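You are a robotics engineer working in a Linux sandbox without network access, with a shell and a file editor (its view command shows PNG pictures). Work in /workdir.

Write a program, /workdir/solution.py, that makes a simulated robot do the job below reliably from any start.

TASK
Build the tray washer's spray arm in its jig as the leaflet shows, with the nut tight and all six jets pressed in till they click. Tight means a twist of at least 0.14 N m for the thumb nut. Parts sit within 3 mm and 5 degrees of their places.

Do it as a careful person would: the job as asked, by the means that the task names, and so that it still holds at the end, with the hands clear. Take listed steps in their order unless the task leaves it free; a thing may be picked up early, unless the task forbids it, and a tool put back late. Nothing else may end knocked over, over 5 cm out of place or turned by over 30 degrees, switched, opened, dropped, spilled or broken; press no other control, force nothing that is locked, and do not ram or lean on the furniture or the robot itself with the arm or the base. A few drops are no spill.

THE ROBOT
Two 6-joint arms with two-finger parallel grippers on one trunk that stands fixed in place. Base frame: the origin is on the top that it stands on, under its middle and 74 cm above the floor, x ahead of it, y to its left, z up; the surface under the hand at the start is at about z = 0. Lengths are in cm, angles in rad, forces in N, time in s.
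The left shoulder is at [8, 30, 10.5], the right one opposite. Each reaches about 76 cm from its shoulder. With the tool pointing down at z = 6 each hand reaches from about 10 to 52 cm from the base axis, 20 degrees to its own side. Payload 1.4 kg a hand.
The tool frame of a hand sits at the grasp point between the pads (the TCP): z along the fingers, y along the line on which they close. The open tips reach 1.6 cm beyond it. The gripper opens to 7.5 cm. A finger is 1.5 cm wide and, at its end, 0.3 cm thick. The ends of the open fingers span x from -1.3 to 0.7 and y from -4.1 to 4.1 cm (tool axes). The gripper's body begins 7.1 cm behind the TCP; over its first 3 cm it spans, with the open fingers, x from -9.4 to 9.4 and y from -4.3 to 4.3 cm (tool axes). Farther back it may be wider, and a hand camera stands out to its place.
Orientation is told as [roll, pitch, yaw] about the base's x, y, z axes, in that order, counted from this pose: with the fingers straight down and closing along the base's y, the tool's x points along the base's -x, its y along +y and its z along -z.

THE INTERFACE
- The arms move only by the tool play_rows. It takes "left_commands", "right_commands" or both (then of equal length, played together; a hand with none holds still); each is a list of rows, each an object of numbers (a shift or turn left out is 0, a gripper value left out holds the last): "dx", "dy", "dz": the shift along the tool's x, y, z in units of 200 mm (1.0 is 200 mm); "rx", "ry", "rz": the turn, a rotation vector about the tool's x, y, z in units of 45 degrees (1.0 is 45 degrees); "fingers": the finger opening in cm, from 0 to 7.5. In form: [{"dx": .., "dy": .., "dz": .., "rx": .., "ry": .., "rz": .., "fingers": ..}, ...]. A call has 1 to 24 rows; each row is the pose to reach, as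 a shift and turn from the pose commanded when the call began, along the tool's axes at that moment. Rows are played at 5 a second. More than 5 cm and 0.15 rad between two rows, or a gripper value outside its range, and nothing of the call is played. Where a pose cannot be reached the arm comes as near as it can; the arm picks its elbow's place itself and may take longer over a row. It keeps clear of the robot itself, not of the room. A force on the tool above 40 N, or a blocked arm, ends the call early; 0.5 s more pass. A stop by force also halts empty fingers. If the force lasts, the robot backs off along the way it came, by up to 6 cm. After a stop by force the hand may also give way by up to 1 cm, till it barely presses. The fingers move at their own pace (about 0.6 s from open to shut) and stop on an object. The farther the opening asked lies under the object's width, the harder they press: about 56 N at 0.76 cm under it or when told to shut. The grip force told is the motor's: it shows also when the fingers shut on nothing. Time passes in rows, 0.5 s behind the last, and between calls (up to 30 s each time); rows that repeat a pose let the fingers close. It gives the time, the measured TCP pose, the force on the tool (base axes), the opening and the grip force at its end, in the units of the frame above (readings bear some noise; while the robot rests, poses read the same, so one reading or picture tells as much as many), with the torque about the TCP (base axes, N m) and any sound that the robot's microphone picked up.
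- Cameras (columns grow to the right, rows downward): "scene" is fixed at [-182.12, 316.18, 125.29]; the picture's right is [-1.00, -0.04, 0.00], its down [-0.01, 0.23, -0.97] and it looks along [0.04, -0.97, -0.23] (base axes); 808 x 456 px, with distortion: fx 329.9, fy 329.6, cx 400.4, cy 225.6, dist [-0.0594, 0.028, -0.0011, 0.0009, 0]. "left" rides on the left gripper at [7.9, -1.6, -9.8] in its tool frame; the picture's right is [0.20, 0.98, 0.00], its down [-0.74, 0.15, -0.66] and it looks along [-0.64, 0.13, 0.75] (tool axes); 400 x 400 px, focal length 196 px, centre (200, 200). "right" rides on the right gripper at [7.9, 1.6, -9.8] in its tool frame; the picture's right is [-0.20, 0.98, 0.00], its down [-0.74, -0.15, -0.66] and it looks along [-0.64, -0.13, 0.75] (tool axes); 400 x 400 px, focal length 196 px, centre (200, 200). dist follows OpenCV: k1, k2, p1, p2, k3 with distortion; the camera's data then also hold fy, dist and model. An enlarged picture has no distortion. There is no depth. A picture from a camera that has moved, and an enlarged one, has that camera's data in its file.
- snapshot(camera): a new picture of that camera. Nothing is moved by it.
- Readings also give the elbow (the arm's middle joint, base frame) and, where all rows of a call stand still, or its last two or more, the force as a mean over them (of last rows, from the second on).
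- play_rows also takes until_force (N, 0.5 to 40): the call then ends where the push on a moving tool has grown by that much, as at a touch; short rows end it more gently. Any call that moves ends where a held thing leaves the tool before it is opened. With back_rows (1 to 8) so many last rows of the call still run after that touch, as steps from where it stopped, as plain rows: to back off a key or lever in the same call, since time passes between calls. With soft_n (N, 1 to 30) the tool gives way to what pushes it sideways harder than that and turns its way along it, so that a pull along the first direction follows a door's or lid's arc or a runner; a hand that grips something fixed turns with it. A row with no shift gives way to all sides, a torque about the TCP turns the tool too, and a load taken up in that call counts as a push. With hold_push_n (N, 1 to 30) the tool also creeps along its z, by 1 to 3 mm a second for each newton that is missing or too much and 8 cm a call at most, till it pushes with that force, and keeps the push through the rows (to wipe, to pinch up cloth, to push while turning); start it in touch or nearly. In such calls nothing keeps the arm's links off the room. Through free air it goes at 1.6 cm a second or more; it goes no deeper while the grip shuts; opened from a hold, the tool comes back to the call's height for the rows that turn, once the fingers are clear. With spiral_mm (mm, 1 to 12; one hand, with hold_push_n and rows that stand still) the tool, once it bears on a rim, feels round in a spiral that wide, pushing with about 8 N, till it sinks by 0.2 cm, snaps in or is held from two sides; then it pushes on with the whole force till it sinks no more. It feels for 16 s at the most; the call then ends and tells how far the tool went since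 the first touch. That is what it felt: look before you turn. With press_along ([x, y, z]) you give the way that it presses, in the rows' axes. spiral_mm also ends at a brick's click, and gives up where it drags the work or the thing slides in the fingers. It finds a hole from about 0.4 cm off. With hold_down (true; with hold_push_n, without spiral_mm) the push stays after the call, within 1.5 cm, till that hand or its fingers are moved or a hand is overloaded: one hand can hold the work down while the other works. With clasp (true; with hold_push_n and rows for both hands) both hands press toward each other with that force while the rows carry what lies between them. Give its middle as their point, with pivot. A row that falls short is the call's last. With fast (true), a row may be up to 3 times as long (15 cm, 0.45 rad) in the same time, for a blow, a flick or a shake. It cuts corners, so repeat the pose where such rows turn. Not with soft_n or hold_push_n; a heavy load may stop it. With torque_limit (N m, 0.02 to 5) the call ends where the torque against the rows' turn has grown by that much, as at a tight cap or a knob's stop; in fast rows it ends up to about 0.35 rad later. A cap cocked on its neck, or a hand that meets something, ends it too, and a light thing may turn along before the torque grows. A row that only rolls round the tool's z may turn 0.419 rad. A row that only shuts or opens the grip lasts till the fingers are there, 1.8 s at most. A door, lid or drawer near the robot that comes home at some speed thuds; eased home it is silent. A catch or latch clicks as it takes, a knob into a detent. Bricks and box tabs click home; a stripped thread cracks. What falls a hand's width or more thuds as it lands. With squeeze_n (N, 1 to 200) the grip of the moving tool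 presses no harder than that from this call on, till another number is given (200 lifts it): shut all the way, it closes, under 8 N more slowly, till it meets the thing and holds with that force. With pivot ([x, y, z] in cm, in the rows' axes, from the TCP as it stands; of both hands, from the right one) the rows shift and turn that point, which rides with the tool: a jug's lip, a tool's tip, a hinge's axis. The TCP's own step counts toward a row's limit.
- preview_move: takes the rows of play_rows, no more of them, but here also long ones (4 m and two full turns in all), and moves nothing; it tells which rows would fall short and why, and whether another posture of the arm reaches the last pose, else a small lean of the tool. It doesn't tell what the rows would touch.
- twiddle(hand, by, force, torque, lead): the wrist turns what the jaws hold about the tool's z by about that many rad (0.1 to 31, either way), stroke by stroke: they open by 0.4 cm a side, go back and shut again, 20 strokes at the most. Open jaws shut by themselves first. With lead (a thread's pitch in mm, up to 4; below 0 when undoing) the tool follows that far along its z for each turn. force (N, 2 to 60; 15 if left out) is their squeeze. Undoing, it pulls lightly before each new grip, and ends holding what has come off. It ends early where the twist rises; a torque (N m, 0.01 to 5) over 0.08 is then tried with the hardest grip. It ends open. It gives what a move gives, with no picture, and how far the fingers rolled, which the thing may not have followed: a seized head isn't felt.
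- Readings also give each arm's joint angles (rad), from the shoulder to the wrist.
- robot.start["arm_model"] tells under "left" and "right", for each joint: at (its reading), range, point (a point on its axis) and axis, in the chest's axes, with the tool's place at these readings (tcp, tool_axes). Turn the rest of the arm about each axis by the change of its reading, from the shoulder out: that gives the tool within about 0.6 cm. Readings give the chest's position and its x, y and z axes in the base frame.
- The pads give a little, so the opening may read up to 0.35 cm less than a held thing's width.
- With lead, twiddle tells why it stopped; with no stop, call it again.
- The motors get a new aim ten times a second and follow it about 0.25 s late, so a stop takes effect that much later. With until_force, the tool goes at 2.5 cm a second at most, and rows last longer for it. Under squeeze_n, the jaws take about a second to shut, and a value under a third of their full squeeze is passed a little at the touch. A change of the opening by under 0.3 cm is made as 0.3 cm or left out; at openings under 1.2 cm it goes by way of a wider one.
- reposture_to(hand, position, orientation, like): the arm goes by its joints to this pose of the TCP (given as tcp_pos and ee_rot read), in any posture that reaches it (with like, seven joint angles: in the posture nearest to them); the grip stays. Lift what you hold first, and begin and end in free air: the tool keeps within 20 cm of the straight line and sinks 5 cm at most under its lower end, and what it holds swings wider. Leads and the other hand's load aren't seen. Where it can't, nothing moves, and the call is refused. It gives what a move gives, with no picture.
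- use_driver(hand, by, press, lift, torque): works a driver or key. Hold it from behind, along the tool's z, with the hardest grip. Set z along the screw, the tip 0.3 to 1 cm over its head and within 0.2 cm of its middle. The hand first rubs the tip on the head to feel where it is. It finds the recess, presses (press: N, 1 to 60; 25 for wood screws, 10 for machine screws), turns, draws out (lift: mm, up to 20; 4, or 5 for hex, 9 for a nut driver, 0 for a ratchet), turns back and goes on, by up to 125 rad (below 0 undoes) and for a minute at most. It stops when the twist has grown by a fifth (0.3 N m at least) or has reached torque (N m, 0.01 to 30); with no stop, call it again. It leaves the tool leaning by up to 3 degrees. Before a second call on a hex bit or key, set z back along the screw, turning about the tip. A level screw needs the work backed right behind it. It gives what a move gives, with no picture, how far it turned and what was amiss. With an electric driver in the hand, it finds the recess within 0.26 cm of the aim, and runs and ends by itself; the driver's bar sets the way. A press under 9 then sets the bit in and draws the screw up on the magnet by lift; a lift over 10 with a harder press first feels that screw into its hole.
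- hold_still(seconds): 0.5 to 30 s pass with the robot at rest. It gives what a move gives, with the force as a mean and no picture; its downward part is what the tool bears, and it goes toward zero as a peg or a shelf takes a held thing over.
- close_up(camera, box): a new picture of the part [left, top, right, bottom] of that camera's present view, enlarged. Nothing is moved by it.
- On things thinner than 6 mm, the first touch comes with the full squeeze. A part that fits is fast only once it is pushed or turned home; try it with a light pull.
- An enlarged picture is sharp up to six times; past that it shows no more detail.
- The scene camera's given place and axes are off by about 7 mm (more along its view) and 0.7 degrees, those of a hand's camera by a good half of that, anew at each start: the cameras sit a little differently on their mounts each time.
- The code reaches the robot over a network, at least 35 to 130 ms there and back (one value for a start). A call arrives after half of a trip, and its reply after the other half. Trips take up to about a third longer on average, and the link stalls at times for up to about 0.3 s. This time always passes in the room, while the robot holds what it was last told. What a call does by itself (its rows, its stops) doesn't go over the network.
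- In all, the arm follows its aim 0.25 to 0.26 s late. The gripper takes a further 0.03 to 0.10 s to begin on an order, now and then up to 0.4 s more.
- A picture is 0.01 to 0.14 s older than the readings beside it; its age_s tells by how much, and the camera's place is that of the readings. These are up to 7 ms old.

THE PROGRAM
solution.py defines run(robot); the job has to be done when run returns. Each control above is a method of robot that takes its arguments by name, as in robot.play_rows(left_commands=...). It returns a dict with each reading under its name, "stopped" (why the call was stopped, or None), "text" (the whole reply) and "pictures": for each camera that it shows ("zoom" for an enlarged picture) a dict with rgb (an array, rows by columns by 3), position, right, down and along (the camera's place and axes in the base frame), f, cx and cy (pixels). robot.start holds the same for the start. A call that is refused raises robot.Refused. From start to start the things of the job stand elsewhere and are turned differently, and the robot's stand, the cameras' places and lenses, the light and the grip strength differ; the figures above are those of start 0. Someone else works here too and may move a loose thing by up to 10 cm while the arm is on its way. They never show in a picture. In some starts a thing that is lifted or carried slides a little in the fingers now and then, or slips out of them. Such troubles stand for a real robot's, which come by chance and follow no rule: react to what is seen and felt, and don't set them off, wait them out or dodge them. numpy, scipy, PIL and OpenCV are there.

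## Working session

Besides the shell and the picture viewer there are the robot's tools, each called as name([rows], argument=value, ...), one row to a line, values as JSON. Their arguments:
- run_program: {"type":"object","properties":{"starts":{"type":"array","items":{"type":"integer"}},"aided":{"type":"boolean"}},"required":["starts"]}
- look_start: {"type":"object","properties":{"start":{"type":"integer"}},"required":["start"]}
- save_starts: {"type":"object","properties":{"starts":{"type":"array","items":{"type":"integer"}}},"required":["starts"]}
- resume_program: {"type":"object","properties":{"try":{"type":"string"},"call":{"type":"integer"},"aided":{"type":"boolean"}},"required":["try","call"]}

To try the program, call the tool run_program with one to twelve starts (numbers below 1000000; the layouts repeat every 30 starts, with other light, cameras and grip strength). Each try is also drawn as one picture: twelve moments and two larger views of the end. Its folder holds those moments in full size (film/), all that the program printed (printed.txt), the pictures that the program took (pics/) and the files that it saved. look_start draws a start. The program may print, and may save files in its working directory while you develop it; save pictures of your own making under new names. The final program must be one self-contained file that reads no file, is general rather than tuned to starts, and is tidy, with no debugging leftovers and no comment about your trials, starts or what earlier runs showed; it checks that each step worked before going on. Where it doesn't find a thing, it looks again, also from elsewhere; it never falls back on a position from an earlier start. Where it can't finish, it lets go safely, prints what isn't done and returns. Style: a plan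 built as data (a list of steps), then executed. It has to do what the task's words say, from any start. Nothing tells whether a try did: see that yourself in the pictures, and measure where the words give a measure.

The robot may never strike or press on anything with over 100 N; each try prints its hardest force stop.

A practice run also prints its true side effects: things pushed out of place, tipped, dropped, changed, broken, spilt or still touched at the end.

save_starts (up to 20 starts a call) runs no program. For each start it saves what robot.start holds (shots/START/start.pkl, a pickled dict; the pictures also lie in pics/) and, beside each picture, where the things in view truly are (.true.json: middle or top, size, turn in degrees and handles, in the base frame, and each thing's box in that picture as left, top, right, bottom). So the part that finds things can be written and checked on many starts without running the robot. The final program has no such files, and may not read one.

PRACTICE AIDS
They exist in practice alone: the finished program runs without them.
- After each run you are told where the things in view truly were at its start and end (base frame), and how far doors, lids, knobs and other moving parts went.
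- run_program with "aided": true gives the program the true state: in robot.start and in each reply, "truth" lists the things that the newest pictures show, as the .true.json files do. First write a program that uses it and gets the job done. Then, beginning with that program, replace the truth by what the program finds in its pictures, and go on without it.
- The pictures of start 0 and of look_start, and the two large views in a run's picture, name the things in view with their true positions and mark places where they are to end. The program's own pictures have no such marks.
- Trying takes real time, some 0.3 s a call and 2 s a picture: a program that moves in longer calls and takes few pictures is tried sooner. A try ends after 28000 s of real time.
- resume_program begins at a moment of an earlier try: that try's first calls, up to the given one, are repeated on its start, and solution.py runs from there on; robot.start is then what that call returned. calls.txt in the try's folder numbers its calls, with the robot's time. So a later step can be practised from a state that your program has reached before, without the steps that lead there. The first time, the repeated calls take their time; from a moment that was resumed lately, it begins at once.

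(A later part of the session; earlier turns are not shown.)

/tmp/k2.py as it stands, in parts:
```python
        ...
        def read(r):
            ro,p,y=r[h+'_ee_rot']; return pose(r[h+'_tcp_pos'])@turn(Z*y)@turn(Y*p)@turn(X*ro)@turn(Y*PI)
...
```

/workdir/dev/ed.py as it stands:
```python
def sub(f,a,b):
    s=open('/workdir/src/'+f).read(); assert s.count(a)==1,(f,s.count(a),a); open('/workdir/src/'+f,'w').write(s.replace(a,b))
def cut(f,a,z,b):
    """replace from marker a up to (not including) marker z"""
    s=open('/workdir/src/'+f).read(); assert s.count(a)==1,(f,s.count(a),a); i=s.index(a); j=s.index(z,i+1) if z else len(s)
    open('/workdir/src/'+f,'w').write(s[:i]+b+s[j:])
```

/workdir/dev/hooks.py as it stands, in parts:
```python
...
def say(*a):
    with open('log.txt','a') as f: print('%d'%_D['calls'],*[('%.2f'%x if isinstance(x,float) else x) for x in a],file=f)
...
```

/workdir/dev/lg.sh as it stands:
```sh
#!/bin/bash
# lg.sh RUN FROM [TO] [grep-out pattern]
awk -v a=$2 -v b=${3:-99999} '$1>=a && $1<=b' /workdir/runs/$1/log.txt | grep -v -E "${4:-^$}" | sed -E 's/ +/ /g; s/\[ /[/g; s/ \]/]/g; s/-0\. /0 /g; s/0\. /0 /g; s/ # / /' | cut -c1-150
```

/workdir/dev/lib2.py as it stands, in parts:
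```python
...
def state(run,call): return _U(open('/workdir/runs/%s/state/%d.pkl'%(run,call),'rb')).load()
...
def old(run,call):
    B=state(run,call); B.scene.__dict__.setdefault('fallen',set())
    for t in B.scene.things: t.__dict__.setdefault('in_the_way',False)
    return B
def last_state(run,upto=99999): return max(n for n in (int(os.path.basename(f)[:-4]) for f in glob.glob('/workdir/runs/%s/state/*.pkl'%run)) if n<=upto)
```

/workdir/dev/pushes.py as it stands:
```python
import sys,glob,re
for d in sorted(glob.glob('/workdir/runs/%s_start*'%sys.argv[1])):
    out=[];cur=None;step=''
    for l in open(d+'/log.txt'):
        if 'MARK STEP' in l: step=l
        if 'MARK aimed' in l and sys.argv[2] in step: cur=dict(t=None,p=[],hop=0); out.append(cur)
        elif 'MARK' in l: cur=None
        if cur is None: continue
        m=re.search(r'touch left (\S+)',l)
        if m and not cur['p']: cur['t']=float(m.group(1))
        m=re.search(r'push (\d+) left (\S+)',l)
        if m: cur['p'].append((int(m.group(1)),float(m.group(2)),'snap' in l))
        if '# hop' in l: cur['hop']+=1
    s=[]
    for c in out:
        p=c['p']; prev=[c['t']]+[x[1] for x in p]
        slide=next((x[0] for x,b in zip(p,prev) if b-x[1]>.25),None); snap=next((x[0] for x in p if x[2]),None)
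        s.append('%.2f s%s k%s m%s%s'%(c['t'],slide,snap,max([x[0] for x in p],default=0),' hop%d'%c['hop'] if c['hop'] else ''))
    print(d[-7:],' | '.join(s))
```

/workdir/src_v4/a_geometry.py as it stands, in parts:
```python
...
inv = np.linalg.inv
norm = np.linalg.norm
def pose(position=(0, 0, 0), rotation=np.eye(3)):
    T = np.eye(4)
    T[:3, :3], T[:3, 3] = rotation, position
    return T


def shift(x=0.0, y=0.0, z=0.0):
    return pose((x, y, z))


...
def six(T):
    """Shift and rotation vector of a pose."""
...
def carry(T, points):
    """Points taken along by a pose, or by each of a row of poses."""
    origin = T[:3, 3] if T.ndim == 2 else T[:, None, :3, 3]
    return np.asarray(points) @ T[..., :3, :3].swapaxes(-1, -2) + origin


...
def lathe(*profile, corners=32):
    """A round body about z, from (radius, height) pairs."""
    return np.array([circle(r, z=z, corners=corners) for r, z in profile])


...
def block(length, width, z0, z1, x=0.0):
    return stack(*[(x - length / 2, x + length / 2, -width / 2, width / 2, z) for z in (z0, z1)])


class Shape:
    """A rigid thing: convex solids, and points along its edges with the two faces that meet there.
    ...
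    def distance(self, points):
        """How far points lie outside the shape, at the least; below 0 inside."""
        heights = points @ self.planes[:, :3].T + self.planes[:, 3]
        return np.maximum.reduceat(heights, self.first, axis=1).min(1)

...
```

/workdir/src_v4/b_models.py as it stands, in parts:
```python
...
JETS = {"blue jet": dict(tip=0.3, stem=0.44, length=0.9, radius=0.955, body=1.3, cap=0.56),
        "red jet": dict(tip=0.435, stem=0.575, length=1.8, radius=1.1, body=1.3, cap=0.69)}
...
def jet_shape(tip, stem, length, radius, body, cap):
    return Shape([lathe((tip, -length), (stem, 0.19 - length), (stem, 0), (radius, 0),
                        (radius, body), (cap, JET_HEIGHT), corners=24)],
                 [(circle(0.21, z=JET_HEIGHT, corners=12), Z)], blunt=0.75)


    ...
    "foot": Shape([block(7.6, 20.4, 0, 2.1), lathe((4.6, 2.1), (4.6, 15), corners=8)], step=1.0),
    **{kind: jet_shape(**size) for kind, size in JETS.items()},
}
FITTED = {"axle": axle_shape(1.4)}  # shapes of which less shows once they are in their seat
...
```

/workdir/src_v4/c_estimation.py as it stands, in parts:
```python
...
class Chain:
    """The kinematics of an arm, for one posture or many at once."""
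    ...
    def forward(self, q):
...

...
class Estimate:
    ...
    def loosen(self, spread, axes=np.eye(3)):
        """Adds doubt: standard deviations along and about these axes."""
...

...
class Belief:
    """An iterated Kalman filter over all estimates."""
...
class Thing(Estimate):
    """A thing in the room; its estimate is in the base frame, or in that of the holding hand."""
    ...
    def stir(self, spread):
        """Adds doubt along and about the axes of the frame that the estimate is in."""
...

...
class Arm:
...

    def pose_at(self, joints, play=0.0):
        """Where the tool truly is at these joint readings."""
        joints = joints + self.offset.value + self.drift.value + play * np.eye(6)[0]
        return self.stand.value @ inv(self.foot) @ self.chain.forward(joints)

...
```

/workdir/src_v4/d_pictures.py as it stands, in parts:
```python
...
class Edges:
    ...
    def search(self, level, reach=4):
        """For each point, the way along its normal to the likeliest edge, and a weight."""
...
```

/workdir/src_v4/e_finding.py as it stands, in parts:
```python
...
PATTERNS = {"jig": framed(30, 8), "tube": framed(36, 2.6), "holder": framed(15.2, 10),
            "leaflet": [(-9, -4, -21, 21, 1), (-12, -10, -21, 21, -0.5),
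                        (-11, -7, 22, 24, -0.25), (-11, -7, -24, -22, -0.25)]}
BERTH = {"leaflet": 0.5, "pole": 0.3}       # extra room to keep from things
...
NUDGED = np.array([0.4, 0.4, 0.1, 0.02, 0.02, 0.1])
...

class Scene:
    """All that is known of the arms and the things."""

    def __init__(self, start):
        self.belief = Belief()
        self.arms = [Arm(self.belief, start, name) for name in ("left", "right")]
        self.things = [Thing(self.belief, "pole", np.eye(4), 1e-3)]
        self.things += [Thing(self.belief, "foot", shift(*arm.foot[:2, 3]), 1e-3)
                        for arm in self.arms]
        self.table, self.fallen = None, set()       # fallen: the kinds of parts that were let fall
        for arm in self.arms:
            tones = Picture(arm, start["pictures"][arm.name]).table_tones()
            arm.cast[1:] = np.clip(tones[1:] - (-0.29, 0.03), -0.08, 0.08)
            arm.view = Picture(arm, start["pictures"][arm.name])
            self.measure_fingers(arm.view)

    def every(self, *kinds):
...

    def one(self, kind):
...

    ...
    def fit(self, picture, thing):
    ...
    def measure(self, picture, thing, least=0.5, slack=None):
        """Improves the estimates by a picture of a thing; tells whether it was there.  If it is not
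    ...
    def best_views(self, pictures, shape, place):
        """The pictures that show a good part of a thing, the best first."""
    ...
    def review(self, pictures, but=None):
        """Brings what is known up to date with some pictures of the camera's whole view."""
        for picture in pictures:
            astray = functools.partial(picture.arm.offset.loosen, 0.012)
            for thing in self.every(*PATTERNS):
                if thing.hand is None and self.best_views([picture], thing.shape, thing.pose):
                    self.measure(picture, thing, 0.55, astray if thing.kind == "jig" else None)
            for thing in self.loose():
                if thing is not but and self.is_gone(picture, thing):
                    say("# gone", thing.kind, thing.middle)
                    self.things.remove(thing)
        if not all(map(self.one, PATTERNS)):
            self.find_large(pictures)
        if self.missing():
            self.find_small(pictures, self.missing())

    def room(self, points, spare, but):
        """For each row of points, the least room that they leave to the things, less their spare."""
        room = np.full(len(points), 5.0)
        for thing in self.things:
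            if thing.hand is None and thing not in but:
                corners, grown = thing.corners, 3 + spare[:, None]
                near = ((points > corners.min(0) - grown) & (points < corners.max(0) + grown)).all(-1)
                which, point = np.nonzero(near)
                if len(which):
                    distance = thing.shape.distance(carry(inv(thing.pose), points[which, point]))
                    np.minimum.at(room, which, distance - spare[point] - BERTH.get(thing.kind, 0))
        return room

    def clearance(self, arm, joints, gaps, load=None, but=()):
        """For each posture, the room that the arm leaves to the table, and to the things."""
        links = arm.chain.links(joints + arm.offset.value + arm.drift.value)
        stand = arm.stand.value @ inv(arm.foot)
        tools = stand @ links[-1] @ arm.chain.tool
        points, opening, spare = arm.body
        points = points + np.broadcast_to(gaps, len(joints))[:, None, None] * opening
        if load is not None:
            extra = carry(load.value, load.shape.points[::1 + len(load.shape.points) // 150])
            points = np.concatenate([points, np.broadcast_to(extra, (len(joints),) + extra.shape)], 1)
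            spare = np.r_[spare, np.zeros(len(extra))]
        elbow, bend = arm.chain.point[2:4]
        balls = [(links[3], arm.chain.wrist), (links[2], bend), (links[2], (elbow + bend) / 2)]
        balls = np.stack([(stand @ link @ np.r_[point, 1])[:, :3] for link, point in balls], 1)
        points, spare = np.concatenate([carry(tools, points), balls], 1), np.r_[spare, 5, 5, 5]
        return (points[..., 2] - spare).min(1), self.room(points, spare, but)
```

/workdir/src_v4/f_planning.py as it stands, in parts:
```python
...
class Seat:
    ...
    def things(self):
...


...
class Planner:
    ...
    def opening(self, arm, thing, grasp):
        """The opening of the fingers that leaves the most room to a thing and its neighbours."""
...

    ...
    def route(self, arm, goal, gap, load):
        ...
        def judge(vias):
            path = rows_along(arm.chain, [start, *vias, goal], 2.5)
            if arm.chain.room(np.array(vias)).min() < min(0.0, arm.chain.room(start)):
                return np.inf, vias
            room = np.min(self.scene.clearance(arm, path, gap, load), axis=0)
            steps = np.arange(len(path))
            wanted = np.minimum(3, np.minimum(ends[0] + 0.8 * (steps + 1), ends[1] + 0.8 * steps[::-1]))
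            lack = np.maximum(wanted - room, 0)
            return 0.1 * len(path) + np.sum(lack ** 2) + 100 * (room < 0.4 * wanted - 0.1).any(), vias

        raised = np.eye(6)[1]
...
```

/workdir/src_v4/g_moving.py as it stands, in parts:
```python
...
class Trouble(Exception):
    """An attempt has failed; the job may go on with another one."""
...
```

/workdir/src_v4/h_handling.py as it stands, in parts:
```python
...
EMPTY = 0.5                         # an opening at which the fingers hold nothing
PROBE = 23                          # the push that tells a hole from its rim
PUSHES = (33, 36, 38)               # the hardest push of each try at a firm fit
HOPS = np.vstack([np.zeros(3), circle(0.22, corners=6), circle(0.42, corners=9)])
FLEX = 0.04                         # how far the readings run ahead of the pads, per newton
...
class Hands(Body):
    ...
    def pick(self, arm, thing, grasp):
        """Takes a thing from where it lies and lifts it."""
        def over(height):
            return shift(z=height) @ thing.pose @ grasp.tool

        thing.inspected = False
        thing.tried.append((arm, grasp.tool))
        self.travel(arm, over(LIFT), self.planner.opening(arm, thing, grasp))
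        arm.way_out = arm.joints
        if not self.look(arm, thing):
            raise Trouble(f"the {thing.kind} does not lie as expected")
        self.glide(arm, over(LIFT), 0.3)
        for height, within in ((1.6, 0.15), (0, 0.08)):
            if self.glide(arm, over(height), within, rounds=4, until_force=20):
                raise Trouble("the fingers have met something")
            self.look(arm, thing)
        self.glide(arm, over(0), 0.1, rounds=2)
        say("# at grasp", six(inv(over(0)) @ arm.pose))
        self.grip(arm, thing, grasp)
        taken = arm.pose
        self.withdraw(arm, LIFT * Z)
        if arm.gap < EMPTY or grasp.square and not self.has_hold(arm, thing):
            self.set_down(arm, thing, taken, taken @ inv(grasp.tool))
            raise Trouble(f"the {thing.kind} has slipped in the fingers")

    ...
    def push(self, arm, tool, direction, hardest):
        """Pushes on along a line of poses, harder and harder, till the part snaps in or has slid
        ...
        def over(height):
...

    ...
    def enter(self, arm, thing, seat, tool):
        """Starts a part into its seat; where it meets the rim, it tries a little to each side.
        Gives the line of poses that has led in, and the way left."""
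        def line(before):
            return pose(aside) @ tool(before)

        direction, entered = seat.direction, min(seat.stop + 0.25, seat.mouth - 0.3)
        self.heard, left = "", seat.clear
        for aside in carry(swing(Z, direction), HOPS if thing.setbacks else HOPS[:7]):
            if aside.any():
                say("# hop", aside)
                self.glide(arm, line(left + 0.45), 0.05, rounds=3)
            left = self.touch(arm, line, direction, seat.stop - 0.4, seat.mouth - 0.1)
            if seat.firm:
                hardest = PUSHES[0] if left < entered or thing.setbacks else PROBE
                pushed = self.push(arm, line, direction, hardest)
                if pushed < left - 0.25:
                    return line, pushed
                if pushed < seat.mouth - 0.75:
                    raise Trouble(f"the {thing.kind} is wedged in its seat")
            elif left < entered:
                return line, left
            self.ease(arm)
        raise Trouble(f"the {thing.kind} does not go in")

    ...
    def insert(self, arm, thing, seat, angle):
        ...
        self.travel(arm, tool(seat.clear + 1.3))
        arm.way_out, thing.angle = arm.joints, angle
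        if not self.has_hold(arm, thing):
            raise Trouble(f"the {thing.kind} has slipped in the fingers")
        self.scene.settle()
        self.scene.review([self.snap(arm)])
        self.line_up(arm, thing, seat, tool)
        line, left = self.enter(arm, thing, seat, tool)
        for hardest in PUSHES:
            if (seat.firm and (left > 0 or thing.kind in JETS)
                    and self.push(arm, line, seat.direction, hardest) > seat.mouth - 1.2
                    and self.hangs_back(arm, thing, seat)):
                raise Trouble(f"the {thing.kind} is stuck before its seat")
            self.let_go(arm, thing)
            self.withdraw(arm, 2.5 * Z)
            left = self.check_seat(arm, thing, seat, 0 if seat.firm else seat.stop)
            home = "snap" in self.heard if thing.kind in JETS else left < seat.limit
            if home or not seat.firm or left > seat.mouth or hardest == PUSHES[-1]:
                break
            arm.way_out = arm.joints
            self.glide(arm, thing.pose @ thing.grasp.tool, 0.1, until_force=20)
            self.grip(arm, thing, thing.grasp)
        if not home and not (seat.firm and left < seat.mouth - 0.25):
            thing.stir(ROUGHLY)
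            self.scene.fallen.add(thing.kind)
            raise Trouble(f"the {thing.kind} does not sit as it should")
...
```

```bash
cd /workdir && dev/lg.sh 035_start11 780 815 "fit " | cut -c1-170 | head -50; cat > /tmp/lf.py <<'E'
exec(open('/workdir/dev/lib2.py').read())
for run,c in (('035_start11',810),('035_start36',1615)):
    n=last_state(run,c); B=state(run,n); L=B.scene.one('leaflet'); print(run,n,L.pose[:3,3],L.middle,np.degrees(np.arctan2(L.pose[1,1],L.pose[0,1])))
    for l in open('/workdir/runs/%s/replies.txt'%run):
        k=int(l.split()[0])
        if c-4<=k<=c+2 and 'play_rows' in l:
            a=B.arms[0 if 'left_commands' in l else 1]
            q=np.array(eval(re.search(a.name+r'_joint angles: (\[.*?\])',l).group(1)))[Chain.USED]
            T=a.pose_at(q); pts=carry(T,a.body[0]); d=L.shape.distance(carry(inv(L.pose),pts)); i=d.argmin()
            print(k,a.name,T[:3,3],T[:3,2],'min d %.2f'%d.min(),'pt',a.body[0][i],'at',carry(inv(L.pose),pts[i]),B.scene.clearance(a,q[None],2.0))
E
python /tmp/lf.py
```

```text
782 touch left 3.52 lag 0.00 [0.11 0 0 0 0 -0.] [0 0.2 -0.1]
783 touch left 3.41 lag 0.19 [-0.03 0.13 0 0 0 0.] [0.7 0.7 0.6]
784 touch left 3.07 lag 0.14 [-0.04 -0.04 0 0 0 -0.] [0.7 1.2 1.7]
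785 touch left 2.92 lag 0.30 [-0.01 0.11 0 0 0 -0.] [-0.8 -0.1 0.8]
786 touch left 2.65 lag 0.32 [0 0.02 0 0 0 -0.] [0 0.6 0.5]
787 touch left 2.28 lag 0.26 [0 -0.08 0 0 0 -0.] [-0.9 -0.7 -0.7]
788 touch left 2.00 lag 0.28 [-0.01 0.1 0 0 0 0.] [0.1 -0.1 0.9]
789 touch left 1.68 lag 0.26 [-0.01 0 0 0 0 0.] [0 0.2 -0.4]
790 touch left 1.38 lag 0.25 [0.02 -0.02 0 0 0 0.] [1.6 0 1.1]
791 touch left 1.04 lag 0.22 [0.06 0.1 0 -0.01 0 -0.] [0.1 -0.4 1.3]
792 touch left 0.79 lag 0.26 [0.01 -0.07 0 0 0 -0.] [0.5 0.5 0.6]
793 touch left 0.52 lag 0.29 [0.01 -0.01 0 0 0 0.] [0 0.9 0.7]
794 touch left 0.12 lag 0.20 [-0.06 0.05 0 0 0 0.] [3.9 3.5 -0.1]
795 touch left -0.01 lag 0.36 [-0.07 0.09 0 0 0 0.] [0.7 1.5 1.9]
796 touch left -0.01 lag 0.66 [-0.03 0.07 0 0 0 -0.] [1.7 2.1 3.5]
797 touch left -0.03 lag 0.95 [-0.02 0.07 0 0 0.01 0.] [1.5 1.1 5.4]
802 seats [0.81 0.81 0.72] [0 0 0.]
802 plan blue jet 0 [32.95 -6.86 0.95] home 0.72 direct 0.72
802 route 3.70 0 2 [1.34 1.41]
035_start11 765 [63.19 -0.21  0.23] [63.19 -0.24 13.48] 38.55273912238249
807 right [33.56 -8.11  3.35] [-0.33  0.58 -0.74] min d 2.18 pt [-0.48 -5.6  -6.6 ] at [ -7.44 -23.15   8.36] (array([1.88]), array([0.2]))
808 right [33.74 -7.96  3.13] [-0.33  0.58 -0.75] min d 2.10 pt [-0.48 -5.6  -6.6 ] at [ -7.44 -22.98   8.19] (array([1.65]), array([0.02]))
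810 right [34.05 -7.91  2.11] [-0.31  0.59 -0.75] min d 1.79 pt [-0.48 -5.6  -6.6 ] at [ -7.29 -22.79   7.26] (array([0.61]), array([-0.49]))
811 right [33.78 -8.13  1.56] [-0.32  0.58 -0.75] min d 2.06 pt [-0.48 -5.6  -6.6 ] at [ -7.27 -23.06   6.61] (array([0.08]), array([-0.59]))
812 right [33.65 -8.18  1.42] [-0.33  0.58 -0.74] min d 2.13 pt [-0.48 -5.6  -6.6 ] at [ -7.3  -23.13   6.42] (array([-0.05]), array([-0.59]))
035_start36 1614 [ 60.89 -11.21   0.32] [ 60.91 -11.2   13.57] 93.77359141038
1611 right [31.84  5.88 10.39] [ 0.73 -0.18 -0.66] min d 19.34 pt [ 0.7  -0.28  1.35] at [-26.38  18.77   9.7 ] (array([6.96]), array([2.7]))
1613 right [31.78  5.82 10.41] [ 0.73 -0.18 -0.66] min d 19.41 pt [ 0.7  -0.28  1.35] at [-26.45  18.71   9.72] (array([7.]), array([2.73]))
1614 right [27.67  7.47  7.46] [ 0.61 -0.13 -0.78] min d 21.37 pt [ 0.7  -0.28  1.35] at [-30.52  20.75   6.5 ] (array([5.86]), array([1.65]))
1615 right [25.87  5.48  3.81] [ 0.55 -0.2  -0.81] min d 21.25 pt [ 0.7  -0.28  1.35] at [-32.49  18.81   2.76] (array([2.29]), array([1.11]))
1616 right [25.37  5.44  3.8 ] [ 0.55 -0.19 -0.81] min d 21.67 pt [ 0.7  -0.28  1.35] at [-32.99  18.81   2.73] (array([2.26]), array([0.84]))
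1617 right [25.17  5.34  3.82] [ 0.55 -0.19 -0.81] min d 21.87 pt [ 0.7  -0.28  1.35] at [-33.2   18.72   2.76] (array([2.29]), array([0.69]))
```

```bash
cd /workdir && cat > /tmp/lf.py <<'E'
exec(open('/workdir/dev/lib2.py').read())
import ast
for run,c in (('035_start11',810),('035_start36',1615),('034_start7',905),('034_start7',937)):
    seen=[int(l.split()[0]) for l in open('/workdir/runs/%s/truth.txt'%run) if "'leaflet'" in l and int(l.split()[0])<c]
    lo=seen[-1]; n=last_state(run,lo); B=old(run,n); L=B.scene.one('leaflet'); print(run,'unseen from',lo,'to',c,L.middle)
    rows=[]
    for l in open('/workdir/runs/%s/replies.txt'%run):
        k=int(l.split()[0])
        if lo-1<=k<=c+1 and 'play_rows' in l:
            a=B.arms[0 if 'left_commands' in l else 1]
            q=np.array(eval(re.search(a.name+r'_joint angles: (\[.*?\])',l).group(1)))[Chain.USED]
            T=a.pose_at(q); pts=carry(T,a.body[0]); d=L.shape.distance(carry(inv(L.pose),pts)); i=d.argmin()
            links=a.chain.links(q+a.offset.value); st=a.stand.value@inv(a.foot); w=(st@links[3]@np.r_[a.chain.wrist,1])[:3]; b=(st@links[2]@np.r_[a.chain.point[3],1])[:3]
            dw=L.shape.distance(carry(inv(L.pose),np.array([w,b])))
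            cor=carry(inv(T),carry(L.pose,L.shape.points)); j=norm(cor-[-3,0,-8],axis=1).argmin()
            rows.append((d.min(),k,a.name,T[:3,3],'pt',a.body[0][i],'at',carry(inv(L.pose),pts[i]),'wrist',dw,'nearest in tool',cor[j]))
    for r in sorted(rows,key=lambda r:r[0])[:2]: print('  %.2f'%r[0],*r[1:])
print(B.arms[0].chain.wrist_in_tool, B.arms[0].mount.value[:3,3])
E
python /tmp/lf.py
```

```text
035_start11 unseen from 809 to 810 [63.19 -0.24 13.48]
  1.79 810 right [34.05 -7.91  2.11] pt [-0.48 -5.6  -6.6 ] at [ -7.29 -22.79   7.26] wrist [8.06 7.68] nearest in tool [ 0.4  -7.74 -8.49]
  2.06 811 right [33.78 -8.13  1.56] pt [-0.48 -5.6  -6.6 ] at [ -7.27 -23.06   6.61] wrist [8.15 7.6 ] nearest in tool [ 0.1  -7.91 -7.99]
035_start36 unseen from 1614 to 1615 [ 60.91 -11.2   13.57]
  19.41 1613 right [31.78  5.82 10.41] pt [ 0.7  -0.28  1.35] at [-26.45  18.71   9.72] wrist [37.4  41.17] nearest in tool [ 3.52 -7.14 19.38]
  21.25 1615 right [25.87  5.48  3.81] pt [ 0.7  -0.28  1.35] at [-32.49  18.81   2.76] wrist [39.03 42.51] nearest in tool [17.17 -8.03 15.51]
034_start7 unseen from 904 to 905 [53.81 -7.65 13.52]
  1.42 904 left [41.59 -5.5   1.65] pt [-0.52 -0.28  1.35] at [-11.11   2.26   0.31] wrist [13.33 18.01] nearest in tool [-1.75 -0.09  2.21]
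  1.45 906 left [41.59 -5.47  1.72] pt [-0.52 -0.28  1.35] at [-11.11   2.29   0.37] wrist [13.3  17.97] nearest in tool [-1.73 -0.12  2.26]
034_start7 unseen from 936 to 937 [53.81 -7.65 13.52]
  -0.34 937 right [42.74 -5.68  1.76] pt [-9.4 -5.6 -6.6] at [-3.1  -1.13 10.92] wrist [11.77 17.18] nearest in tool [-0.7  -0.26  1.84]
  -0.33 935 right [42.98 -5.67  1.88] pt [-9.4 -5.6 -6.6] at [-2.98 -1.14 11.14] wrist [11.79 17.24] nearest in tool [-0.43 -0.18  1.88]
[ -4.4    0.   -16.63   1.  ] [ 7.34 -1.15 -9.85]
```

```bash
cd /workdir && python dev/pushes.py 035 "red jet" | cut -c1-220 | head -40; grep -h "at grasp" runs/035_start*/log.txt | sed 's/[][]/ /g' | awk '{d=sqrt($5*$5+$6*$6+$7*$7); print d}' | sort -n | awk '{a[NR]=$1} END{print NR, a[int(NR*.5)],a[int(NR*.9)],a[NR-5],a[NR-4],a[NR-3],a[NR-2],a[NR-1],a[NR]}'
```

```text
start11 1.14 s5 k15 m15 | 1.14 s7 k17 m33
start16 1.20 s6 k14 m14 | 1.20 s5 k13 m13
start18 0.55 s15 k15 m15 | 0.61 s15 k15 m15
_start3 
start30 0.57 s16 k16 m16 | 1.15 s7 k17 m17
start31 1.10 s7 k15 m15 | 1.23 s8 k14 m14
start32 1.17 s7 k15 m15 | 0.66 s13 k13 m13
start35 0.66 s16 k16 m16 | 0.67 sNone k17 m17
218 0.0812404 0.152643 0.285307 0.292233 0.308707 0.340735 1.95174 3.64327Traceback (most recent call last):
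  File "/workdir/dev/pushes.py", line 17, in <module>
    slide=next((x[0] for x,b in zip(p,prev) if b-x[1]>.25),None); snap=next((x[0] for x in p if x[2]),None)
  File "/workdir/dev/pushes.py", line 17, in <genexpr>
    slide=next((x[0] for x,b in zip(p,prev) if b-x[1]>.25),None); snap=next((x[0] for x in p if x[2]),None)
                                               ~^~~~~
TypeError: unsupported operand type(s) for -: 'NoneType' and 'float'
```

```bash
cd /workdir && n=$(grep -n "MARK STEP 14" runs/035_start11/log.txt | cut -d: -f1); tail -n +$n runs/035_start11/log.txt | grep -E "touch|push|eased|seated|grip|REPLY|aimed" | tail -42 | cut -c1-130
```

```text
1231 #  push 5 left 0.97 [ 0.01  0.01  0.01  0.    0.   -0.  ] [-3.4 -2.   3.4] 
1232 #  push 7 left 0.70 [-0.09 -0.03 -0.09  0.   -0.01  0.  ] [-0.6 -0.4  5.6] 
1233 #  push 7 left 0.40 [-0.09 -0.02 -0.1   0.   -0.01 -0.  ] [1.1 0.1 6.9] 
1234 #  push 7 left 0.36 [-0.08  0.   -0.08  0.   -0.01  0.  ] [ 1.1 -0.3  6.3] 
1235 #  push 9 left 0.21 [-0.07  0.03 -0.08  0.   -0.01  0.  ] [0.8 0.2 9. ] 
1236 #  push 11 left 0.19 [-0.09 -0.   -0.09  0.   -0.01  0.  ] [ 1.5  0.9 11.3] 
1237 #  push 13 left 0.08 [-0.09 -0.   -0.1   0.01 -0.01  0.  ] [ 1.5  0.5 12.7] 
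1238 #  push 15 left -0.25 [-0.1   0.01 -0.11  0.01 -0.02  0.  ] [-0.9 -1.3 13.5] 
1239 #  push 15 left -0.24 [-0.1   0.02 -0.1   0.01 -0.02  0.  ] [ 2.2  1.  15.7] 
1240 #  push 17 left -0.28 [-0.09  0.04 -0.09  0.   -0.02  0.  ] [ 0.5  0.5 16.6] 
1241 #  push 19 left -0.37 [-0.09  0.04 -0.1   0.01 -0.02  0.  ] [-1.2  0.6 18.1] 
1242 #  push 21 left -0.44 [-0.1   0.02 -0.11  0.01 -0.02 -0.  ] [-1.4 -0.1 21.4] 
1243 # eased 0.18 [ 1.  -0.6  1.8]
1244 #  push 5 left 0.05 [-0.04  0.08 -0.04  0.01 -0.   -0.01] [-2.  -0.9  3.4] 
1245 #  push 7 left -0.02 [-0.05  0.08 -0.06  0.01 -0.01 -0.  ] [-0.9 -1.2  5.6] 
1246 #  push 9 left -0.09 [-0.05  0.08 -0.05  0.01 -0.   -0.  ] [-2.4 -1.   7.9] 
1247 #  push 11 left -0.13 [-0.05  0.06 -0.05  0.01 -0.   -0.  ] [-1.  -0.5 11.2] 
1248 #  push 13 left -0.16 [-0.05  0.08 -0.06  0.01 -0.01 -0.  ] [ 1.7  0.9 12.4] 
1249 #  push 15 left -0.21 [-0.07  0.08 -0.07  0.01 -0.01 -0.  ] [ 2.5  0.7 15.9] 
1250 #  push 17 left -0.29 [-0.07  0.09 -0.08  0.01 -0.01 -0.  ] [-1.2 -0.9 16.8] 
1251 #  push 19 left -0.34 [-0.09  0.09 -0.09  0.01 -0.01 -0.  ] [ 1.9 -0.1 18.4] 
1252 #  push 21 left -0.41 [-0.1   0.1  -0.1   0.01 -0.01 -0.  ] [ 0.1  0.8 20.9] 
1253 #  push 23 left -0.47 [-0.1   0.06 -0.1   0.   -0.01 -0.01] [ 0.   0.  23.1] 
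1254 #  push 25 left -0.54 [-0.11  0.12 -0.11  0.   -0.01 -0.01] [-1.3  0.9 24.6] 
1255 #  push 27 left -0.68 [-0.11  0.21 -0.12 -0.   -0.02 -0.01] [-1.2  0.5 26.1] 
1256 #  push 29 left -0.91 [-0.12  0.25 -0.12 -0.01 -0.02 -0.01] [ 1.1  0.  28.8] 
1257 #  push 31 left -1.16 [-0.13  0.28 -0.13 -0.01 -0.02 -0.02] [-2.6  0.8 31.2] 
1258 #  push 31 left -1.16 [-0.13  0.27 -0.13 -0.01 -0.02 -0.02] [-0.3  0.4 31.2] 
1259 #  push 33 left -1.21 [-0.18  0.27 -0.19 -0.01 -0.02 -0.02] [ 1.3 -0.1 33.6] 
1261 # eased 0.24 [ 2.3  1.2 -0.1]
1264 # seated [ 0.   -0.01  0.2  -0.    0.   -0.  ]
1269 # grip red jet 2.03 2.15 [ 0.08  0.02 -0.04 -0.    0.    0.  ]
1270 #  push 5 left 0.02 [-0.04 -0.01 -0.05  0.   -0.   -0.  ] [3.2 1.1 5.4] 
1271 #  push 7 left -0.07 [-0.04 -0.02 -0.05  0.   -0.01 -0.  ] [1.2 0.4 7.1] 
1272 #  push 9 left -0.12 [-0.05  0.   -0.06  0.   -0.01  0.  ] [0.9 0.1 9.4] 
1273 #  push 11 left -0.17 [-0.05  0.03 -0.06  0.01 -0.01  0.  ] [ 0.2  0.1 11.2] 
1274 #  push 13 left -0.21 [-0.06  0.05 -0.07  0.01 -0.01  0.  ] [ 2.2  0.6 12.9] 
1275 #  push 15 left -0.26 [-0.07  0.02 -0.07  0.   -0.01  0.  ] [-1.5 -1.1 14.5] 
1276 REPLY None ['heard: snap']
1276 #  push 17 left -0.34 [-0.08  0.02 -0.09  0.   -0.01 -0.  ] [-0.6  1.  17.3] heard: snap
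1278 # eased 0.21 [2.3 2.3 0.7]
1281 # seated [-0.02 -0.01  0.18  0.   -0.   -0.01]
```

```bash
cd /workdir && cat > /tmp/e1.py <<'E'
exec(open('/workdir/dev/ed.py').read())
# guard
sub('b_models.py','''    **{kind: jet_shape(**size) for kind, size in JETS.items()},
''','''    "guard": Shape([block(4.2, 18, -2, 4.8), lathe((4.5, -2), (4.5, 15.5), corners=12) + 0.5 * X],
                   step=4.0),       # round a foot: the robot does not let a hand in there
    **{kind: jet_shape(**size) for kind, size in JETS.items()},
''')
sub('e_finding.py','''class Scene:
    """All that is known of the arms and the things."""
''','''def room_among(things, points, spare):
    """For each row of points, the least room that they leave to some things, less their spare."""
    room = np.full(len(points), 5.0)
    for thing in things:
        corners, grown = thing.corners, 3 + spare[:, None]
        near = ((points > corners.min(0) - grown) & (points < corners.max(0) + grown)).all(-1)
        which, point = np.nonzero(near)
        if len(which):
            distance = thing.shape.distance(carry(inv(thing.pose), points[which, point]))
            np.minimum.at(room, which, distance - spare[point] - BERTH.get(thing.kind, 0))
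    return room


class Scene:
    """All that is known of the arms and the things."""
''')
sub('e_finding.py','''        self.things += [Thing(self.belief, "foot", shift(*arm.foot[:2, 3]), 1e-3)
                        for arm in self.arms]
''','''        feet = [shift(*arm.foot[:2, 3]) for arm in self.arms]
        self.things += [Thing(self.belief, "foot", foot, 1e-3) for foot in feet]
        self.guards = [Thing(Belief(), "guard", foot, 0.0) for foot in feet]
''')
cut('e_finding.py','    def room(self, points, spare, but):','    def clearance(','''    def room(self, points, spare, but):
        return room_among([t for t in self.things if t.hand is None and t not in but], points, spare)

''')
sub('e_finding.py','''        points = points + np.broadcast_to(gaps, len(joints))[:, None, None] * opening
''','''        points = points + np.broadcast_to(gaps, len(joints))[:, None, None] * opening
        guarded = room_among(self.guards, carry(arm.chain.forward(joints), points[:, ::3]),
                             np.where(opening[::3, 1], 2.0, 1.0))
''')
sub('e_finding.py','''        return (points[..., 2] - spare).min(1), self.room(points, spare, but)''',
'''        return (points[..., 2] - spare).min(1), np.minimum(self.room(points, spare, but), guarded)''')
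# review
sub('e_finding.py','''            astray = functools.partial(picture.arm.offset.loosen, 0.012)
            for thing in self.every(*PATTERNS):
                if thing.hand is None and self.best_views([picture], thing.shape, thing.pose):
                    self.measure(picture, thing, 0.55, astray if thing.kind == "jig" else None)
''','''            for thing in self.every(*PATTERNS):
                if thing.hand is None and self.best_views([picture], thing.shape, thing.pose):
                    if thing.kind != "jig" and thing.seat is None:
                        thing.stir(0.25 * NUDGED)
                    self.measure(picture, thing, 0.55, picture.arm.stray if thing.kind == "jig"
                                 else None if thing.seat else functools.partial(thing.stir, 2 * NUDGED))
''')
sub('c_estimation.py','''    def pose_at(self, joints, play=0.0):''','''    def stray(self):
        """Allows for an unusual error at the present posture."""
        self.drift.loosen(4 * self.DRIFT)

    def pose_at(self, joints, play=0.0):''')
# route
sub('f_planning.py','''            lack = np.maximum(wanted - room, 0)
            return 0.1 * len(path) + np.sum(lack ** 2) + 100 * (room < 0.4 * wanted - 0.1).any(), vias
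''','''            barred = room < np.minimum(0.4 * wanted, wanted - 0.5) - 0.1
            return 0.1 * len(path) + np.sum(np.maximum(wanted - room, 0) ** 2) + 100 * barred.any(), vias
''')
# pick
sub('h_handling.py','''        say("# at grasp", six(inv(over(0)) @ arm.pose))
''','''        say("# at grasp", six(inv(over(0)) @ arm.pose))
        if norm((over(0) - arm.pose)[:3, 3]) > 0.6:
            raise Trouble(f"the hand does not get to the {thing.kind}")
''')
# pushes
sub('h_handling.py','''PROBE = 23                          # the push that tells a hole from its rim
PUSHES = (33, 36, 38)               # the hardest push of each try at a firm fit
''','''# The push that tells a hole from its rim, and the hardest push of each try at a firm fit.  The red
# jets' holes lie beyond the jig's rests, where a hard push would tip the tube.
PROBE = {"stopper": 18, "blue jet": 23, "red jet": 12}
PUSHES = {"stopper": (33, 36, 38), "blue jet": (33, 36, 38), "red jet": (23, 26, 30)}
''')
sub('h_handling.py','''                hardest = PUSHES[0] if left < entered or thing.setbacks else PROBE
                pushed = self.push(arm, line, direction, hardest)
''','''                tries = min(thing.setbacks, 2)
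                pushed = self.push(arm, line, direction, PUSHES[thing.kind][tries] if left < entered
                                   else PROBE[thing.kind] * (1 + 0.25 * tries))
''')
sub('h_handling.py','''        for hardest in PUSHES:
''','''        pushes = PUSHES.get(thing.kind, (0,))
        for hardest in pushes:
''')
sub('h_handling.py','''            if home or not seat.firm or left > seat.mouth or hardest == PUSHES[-1]:''','''            if home or left > seat.mouth or hardest == pushes[-1]:''')
E
python /tmp/e1.py && sed -n 1,110p src/a_geometry.py | grep -n "def \|class " ; sed -n '/^def lathe/,/^def /p;/^def block/,/^def /p;/^def carry/,/^def /p' src/a_geometry.py; sed -n '/^class Shape/,$p' src/a_geometry.py
```

```text
25:def pose(position=(0, 0, 0), rotation=np.eye(3)):
31:def shift(x=0.0, y=0.0, z=0.0):
35:def turn(vector):
39:def nudge(six):
44:def six(T):
53:def between(A, B, part):
57:def carry(T, points):
63:def unit(v):
67:def squared(matrix):
73:def ramp(value, low, high):
77:def swing(a, b):
85:def circle(radius, x=0.0, y=0.0, z=0.0, corners=32):
90:def lathe(*profile, corners=32):
95:def stack(*sections):
101:def block(length, width, z0, z1, x=0.0):
105:class Shape:
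def carry(T, points):
    """Points taken along by a pose, or by each of a row of poses."""
    origin = T[:3, 3] if T.ndim == 2 else T[:, None, :3, 3]
    return np.asarray(points) @ T[..., :3, :3].swapaxes(-1, -2) + origin


def unit(v):
def lathe(*profile, corners=32):
    """A round body about z, from (radius, height) pairs."""
    return np.array([circle(r, z=z, corners=corners) for r, z in profile])


def stack(*sections):
def block(length, width, z0, z1, x=0.0):
    return stack(*[(x - length / 2, x + length / 2, -width / 2, width / 2, z) for z in (z0, z1)])


class Shape:
    """A rigid thing: convex solids, and points along its edges with the two faces that meet there.

    bodies are arrays of sections; rims are (outline, outward direction) of dark openings, and
    holes (outline, depth) of those in a thin wall on top; visible tells the points at which an edge
    stands out in pictures.  A crease shows where the cosine between its faces is under blunt; on a
    shiny thing it shows at any slant.  glancing bounds the slopes of view at which a face is too
    narrow to tell its two edges apart."""

    PLAIN, RIM, LIP, SUNK = range(4)    # sorts of edge; the last two bound the dark in a hole

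    def __init__(self, bodies, rims=(), holes=(), step=0.15, visible=lambda x, y, z: True,
                 blunt=0.85, shiny=False, glancing=(0, 0)):
        self.solids, self.shiny, self.glancing, edges = [], shiny, glancing, []
        for body in bodies:
            edges += self._edges(body)
            slabs = [np.vstack(pair) for pair in zip(body, body[1:])]
            self.solids += [s for s in slabs if np.linalg.svd(s - s.mean(0))[1][2] > 1e-6]
        for outline, out in rims:
            out = np.tile(np.asarray(out, float), (len(outline), 1))
            edges.append((outline, np.roll(outline, -1, 0), out, out, np.full(len(outline), self.RIM)))
        for outline, depth in holes:
            ahead, up = np.roll(outline, -1, 0), np.tile(Z, (len(outline), 1))
            wall = unit(2 * outline.mean(0) - outline - ahead)
            edges.append((outline, ahead, up, wall, np.full(len(outline), self.LIP)))
            edges.append((outline - depth * Z, ahead - depth * Z, wall, -up,
                          np.full(len(outline), self.SUNK)))
        a, b, left, right, sort = (np.concatenate(column) for column in zip(*edges))
        count = np.ceil(norm(b - a, axis=1) / step - 0.01).astype(int)
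        which = np.repeat(np.arange(len(a)), count)
        part = np.concatenate([(np.arange(n) + 0.5) / n for n in count if n])
        self.points = a[which] + part[:, None] * (b - a)[which]
        self.tangents = unit(b - a)[which]
        self.lengths = norm(b - a, axis=1)[which] / count[which]
        self.left, self.right, self.sort = left[which], right[which], sort[which]
        self.sharp = np.where(self.sort == self.PLAIN, np.sum(self.left * self.right, axis=1) < blunt,
                              self.sort == self.RIM)
        self.outward = unit(self.left + self.right)
        self.visible = visible(*self.points.T)
        planes = [np.unique(ConvexHull(s).equations.round(7), axis=0) for s in self.solids]
        self.planes = np.vstack(planes)
        self.first = np.cumsum([0] + [len(p) for p in planes[:-1]])
        self.corners = np.vstack(self.solids)
        self.middle = (self.corners.min(0) + self.corners.max(0)) / 2
        self.half = self.corners.max(0) - self.middle
        self.radius = norm(self.corners - self.middle, axis=1).max()

    @staticmethod
    def _edges(body):
        ends = [np.tile(section.mean(0), (1, len(section), 1)) for section in body[[0, -1]]]
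        here = np.concatenate([ends[0], body, ends[1]])
        ahead = np.roll(here, -1, 1)
        faces = np.cross(ahead[1:] - here[:-1], here[1:] - ahead[:-1])
        if np.sum(faces * (here[1:] + ahead[:-1])) < 0:
            return Shape._edges(body[:, ::-1])
        faces = unit(faces)
        around = here[1:-1], ahead[1:-1], faces[1:], faces[:-1]
        along = here[1:-2], here[2:-1], np.roll(faces, 1, 1)[1:-1], faces[1:-1]
        return [tuple(part.reshape(-1, 3) for part in edge) + (np.full(edge[0].size // 3, Shape.PLAIN),)
                for edge in (around, along)]

    def distance(self, points):
        """How far points lie outside the shape, at the least; below 0 inside."""
        heights = points @ self.planes[:, :3].T + self.planes[:, 3]
        return np.maximum.reduceat(heights, self.first, axis=1).min(1)

    def hides(self, points, eye, margin):
        """Which points the shape, grown by a margin, hides from the eye."""
        a = points @ self.planes[:, :3].T + self.planes[:, 3] - margin
        b = self.planes[:, :3] @ eye + self.planes[:, 3] - margin
        t = a / np.where(a == b, 1e-12, a - b)
        enter = np.maximum.reduceat(np.where(a > 0, np.where(b > 0, 2, t), 0), self.first, axis=1)
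        leave = np.minimum.reduceat(np.where((a <= 0) & (b > 0), t, 1), self.first, axis=1)
        return (enter < leave).any(1)

    def seen_from(self, eye):
        """The edge points that show from the eye, and which of them lie on an outline."""
        ray = unit(eye - self.points)
        left, right = np.sum(ray * self.left, axis=1), np.sum(ray * self.right, axis=1)
        outline = (left > 0) != (right > 0)
        low, high = np.minimum(left, right), np.maximum(left, right)
        crease = self.sharp & (low > (0 if self.shiny else 0.15))
        clear = (self.sort < self.LIP) | (ray[:, 2] > 0.35)
        clear &= ~self.sharp | (low <= self.glancing[0] * high) | (low >= self.glancing[1] * high)
        index = np.flatnonzero((outline | crease) & self.visible & clear)
        index = index[(self.sort[index] == self.SUNK) | ~self.hides(self.points[index], eye, -0.02)]
        return index, outline[index]
class Shape:
    """A rigid thing: convex solids, and points along its edges with the two faces that meet there.

    bodies are arrays of sections; rims are (outline, outward direction) of dark openings, and
    holes (outline, depth) of those in a thin wall on top; visible tells the points at which an edge
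    stands out in pictures.  A crease shows where the cosine between its faces is under blunt; on a
    shiny thing it shows at any slant.  glancing bounds the slopes of view at which a face is too
    narrow to tell its two edges apart."""

    PLAIN, RIM, LIP, SUNK = range(4)    # sorts of edge; the last two bound the dark in a hole

    def __init__(self, bodies, rims=(), holes=(), step=0.15, visible=lambda x, y, z: True,
                 blunt=0.85, shiny=False, glancing=(0, 0)):
        self.solids, self.shiny, self.glancing, edges = [], shiny, glancing, []
        for body in bodies:
            edges += self._edges(body)
            slabs = [np.vstack(pair) for pair in zip(body, body[1:])]
            self.solids += [s for s in slabs if np.linalg.svd(s - s.mean(0))[1][2] > 1e-6]
        for outline, out in rims:
            out = np.tile(np.asarray(out, float), (len(outline), 1))
            edges.append((outline, np.roll(outline, -1, 0), out, out, np.full(len(outline), self.RIM)))
        for outline, depth in holes:
            ahead, up = np.roll(outline, -1, 0), np.tile(Z, (len(outline), 1))
            wall = unit(2 * outline.mean(0) - outline - ahead)
            edges.append((outline, ahead, up, wall, np.full(len(outline), self.LIP)))
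            edges.append((outline - depth * Z, ahead - depth * Z, wall, -up,
                          np.full(len(outline), self.SUNK)))
        a, b, left, right, sort = (np.concatenate(column) for column in zip(*edges))
        count = np.ceil(norm(b - a, axis=1) / step - 0.01).astype(int)
        which = np.repeat(np.arange(len(a)), count)
        part = np.concatenate([(np.arange(n) + 0.5) / n for n in count if n])
        self.points = a[which] + part[:, None] * (b - a)[which]
        self.tangents = unit(b - a)[which]
        self.lengths = norm(b - a, axis=1)[which] / count[which]
        self.left, self.right, self.sort = left[which], right[which], sort[which]
        self.sharp = np.where(self.sort == self.PLAIN, np.sum(self.left * self.right, axis=1) < blunt,
                              self.sort == self.RIM)
        self.outward = unit(self.left + self.right)
        self.visible = visible(*self.points.T)
        planes = [np.unique(ConvexHull(s).equations.round(7), axis=0) for s in self.solids]
        self.planes = np.vstack(planes)
        self.first = np.cumsum([0] + [len(p) for p in planes[:-1]])
        self.corners = np.vstack(self.solids)
        self.middle = (self.corners.min(0) + self.corners.max(0)) / 2
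        self.half = self.corners.max(0) - self.middle
        self.radius = norm(self.corners - self.middle, axis=1).max()

    @staticmethod
    def _edges(body):
        ends = [np.tile(section.mean(0), (1, len(section), 1)) for section in body[[0, -1]]]
        here = np.concatenate([ends[0], body, ends[1]])
        ahead = np.roll(here, -1, 1)
        faces = np.cross(ahead[1:] - here[:-1], here[1:] - ahead[:-1])
        if np.sum(faces * (here[1:] + ahead[:-1])) < 0:
            return Shape._edges(body[:, ::-1])
        faces = unit(faces)
        around = here[1:-1], ahead[1:-1], faces[1:], faces[:-1]
        along = here[1:-2], here[2:-1], np.roll(faces, 1, 1)[1:-1], faces[1:-1]
        return [tuple(part.reshape(-1, 3) for part in edge) + (np.full(edge[0].size // 3, Shape.PLAIN),)
                for edge in (around, along)]

    def distance(self, points):
        """How far points lie outside the shape, at the least; below 0 inside."""
        heights = points @ self.planes[:, :3].T + self.planes[:, 3]
        return np.maximum.reduceat(heights, self.first, axis=1).min(1)

    def hides(self, points, eye, margin):
        """Which points the shape, grown by a margin, hides from the eye."""
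        a = points @ self.planes[:, :3].T + self.planes[:, 3] - margin
        b = self.planes[:, :3] @ eye + self.planes[:, 3] - margin
        t = a / np.where(a == b, 1e-12, a - b)
        enter = np.maximum.reduceat(np.where(a > 0, np.where(b > 0, 2, t), 0), self.first, axis=1)
        leave = np.minimum.reduceat(np.where((a <= 0) & (b > 0), t, 1), self.first, axis=1)
        return (enter < leave).any(1)

    def seen_from(self, eye):
        """The edge points that show from the eye, and which of them lie on an outline."""
        ray = unit(eye - self.points)
        left, right = np.sum(ray * self.left, axis=1), np.sum(ray * self.right, axis=1)
        outline = (left > 0) != (right > 0)
        low, high = np.minimum(left, right), np.maximum(left, right)
        crease = self.sharp & (low > (0 if self.shiny else 0.15))
        clear = (self.sort < self.LIP) | (ray[:, 2] > 0.35)
        clear &= ~self.sharp | (low <= self.glancing[0] * high) | (low >= self.glancing[1] * high)
        index = np.flatnonzero((outline | crease) & self.visible & clear)
        index = index[(self.sort[index] == self.SUNK) | ~self.hides(self.points[index], eye, -0.02)]
        return index, outline[index]
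```

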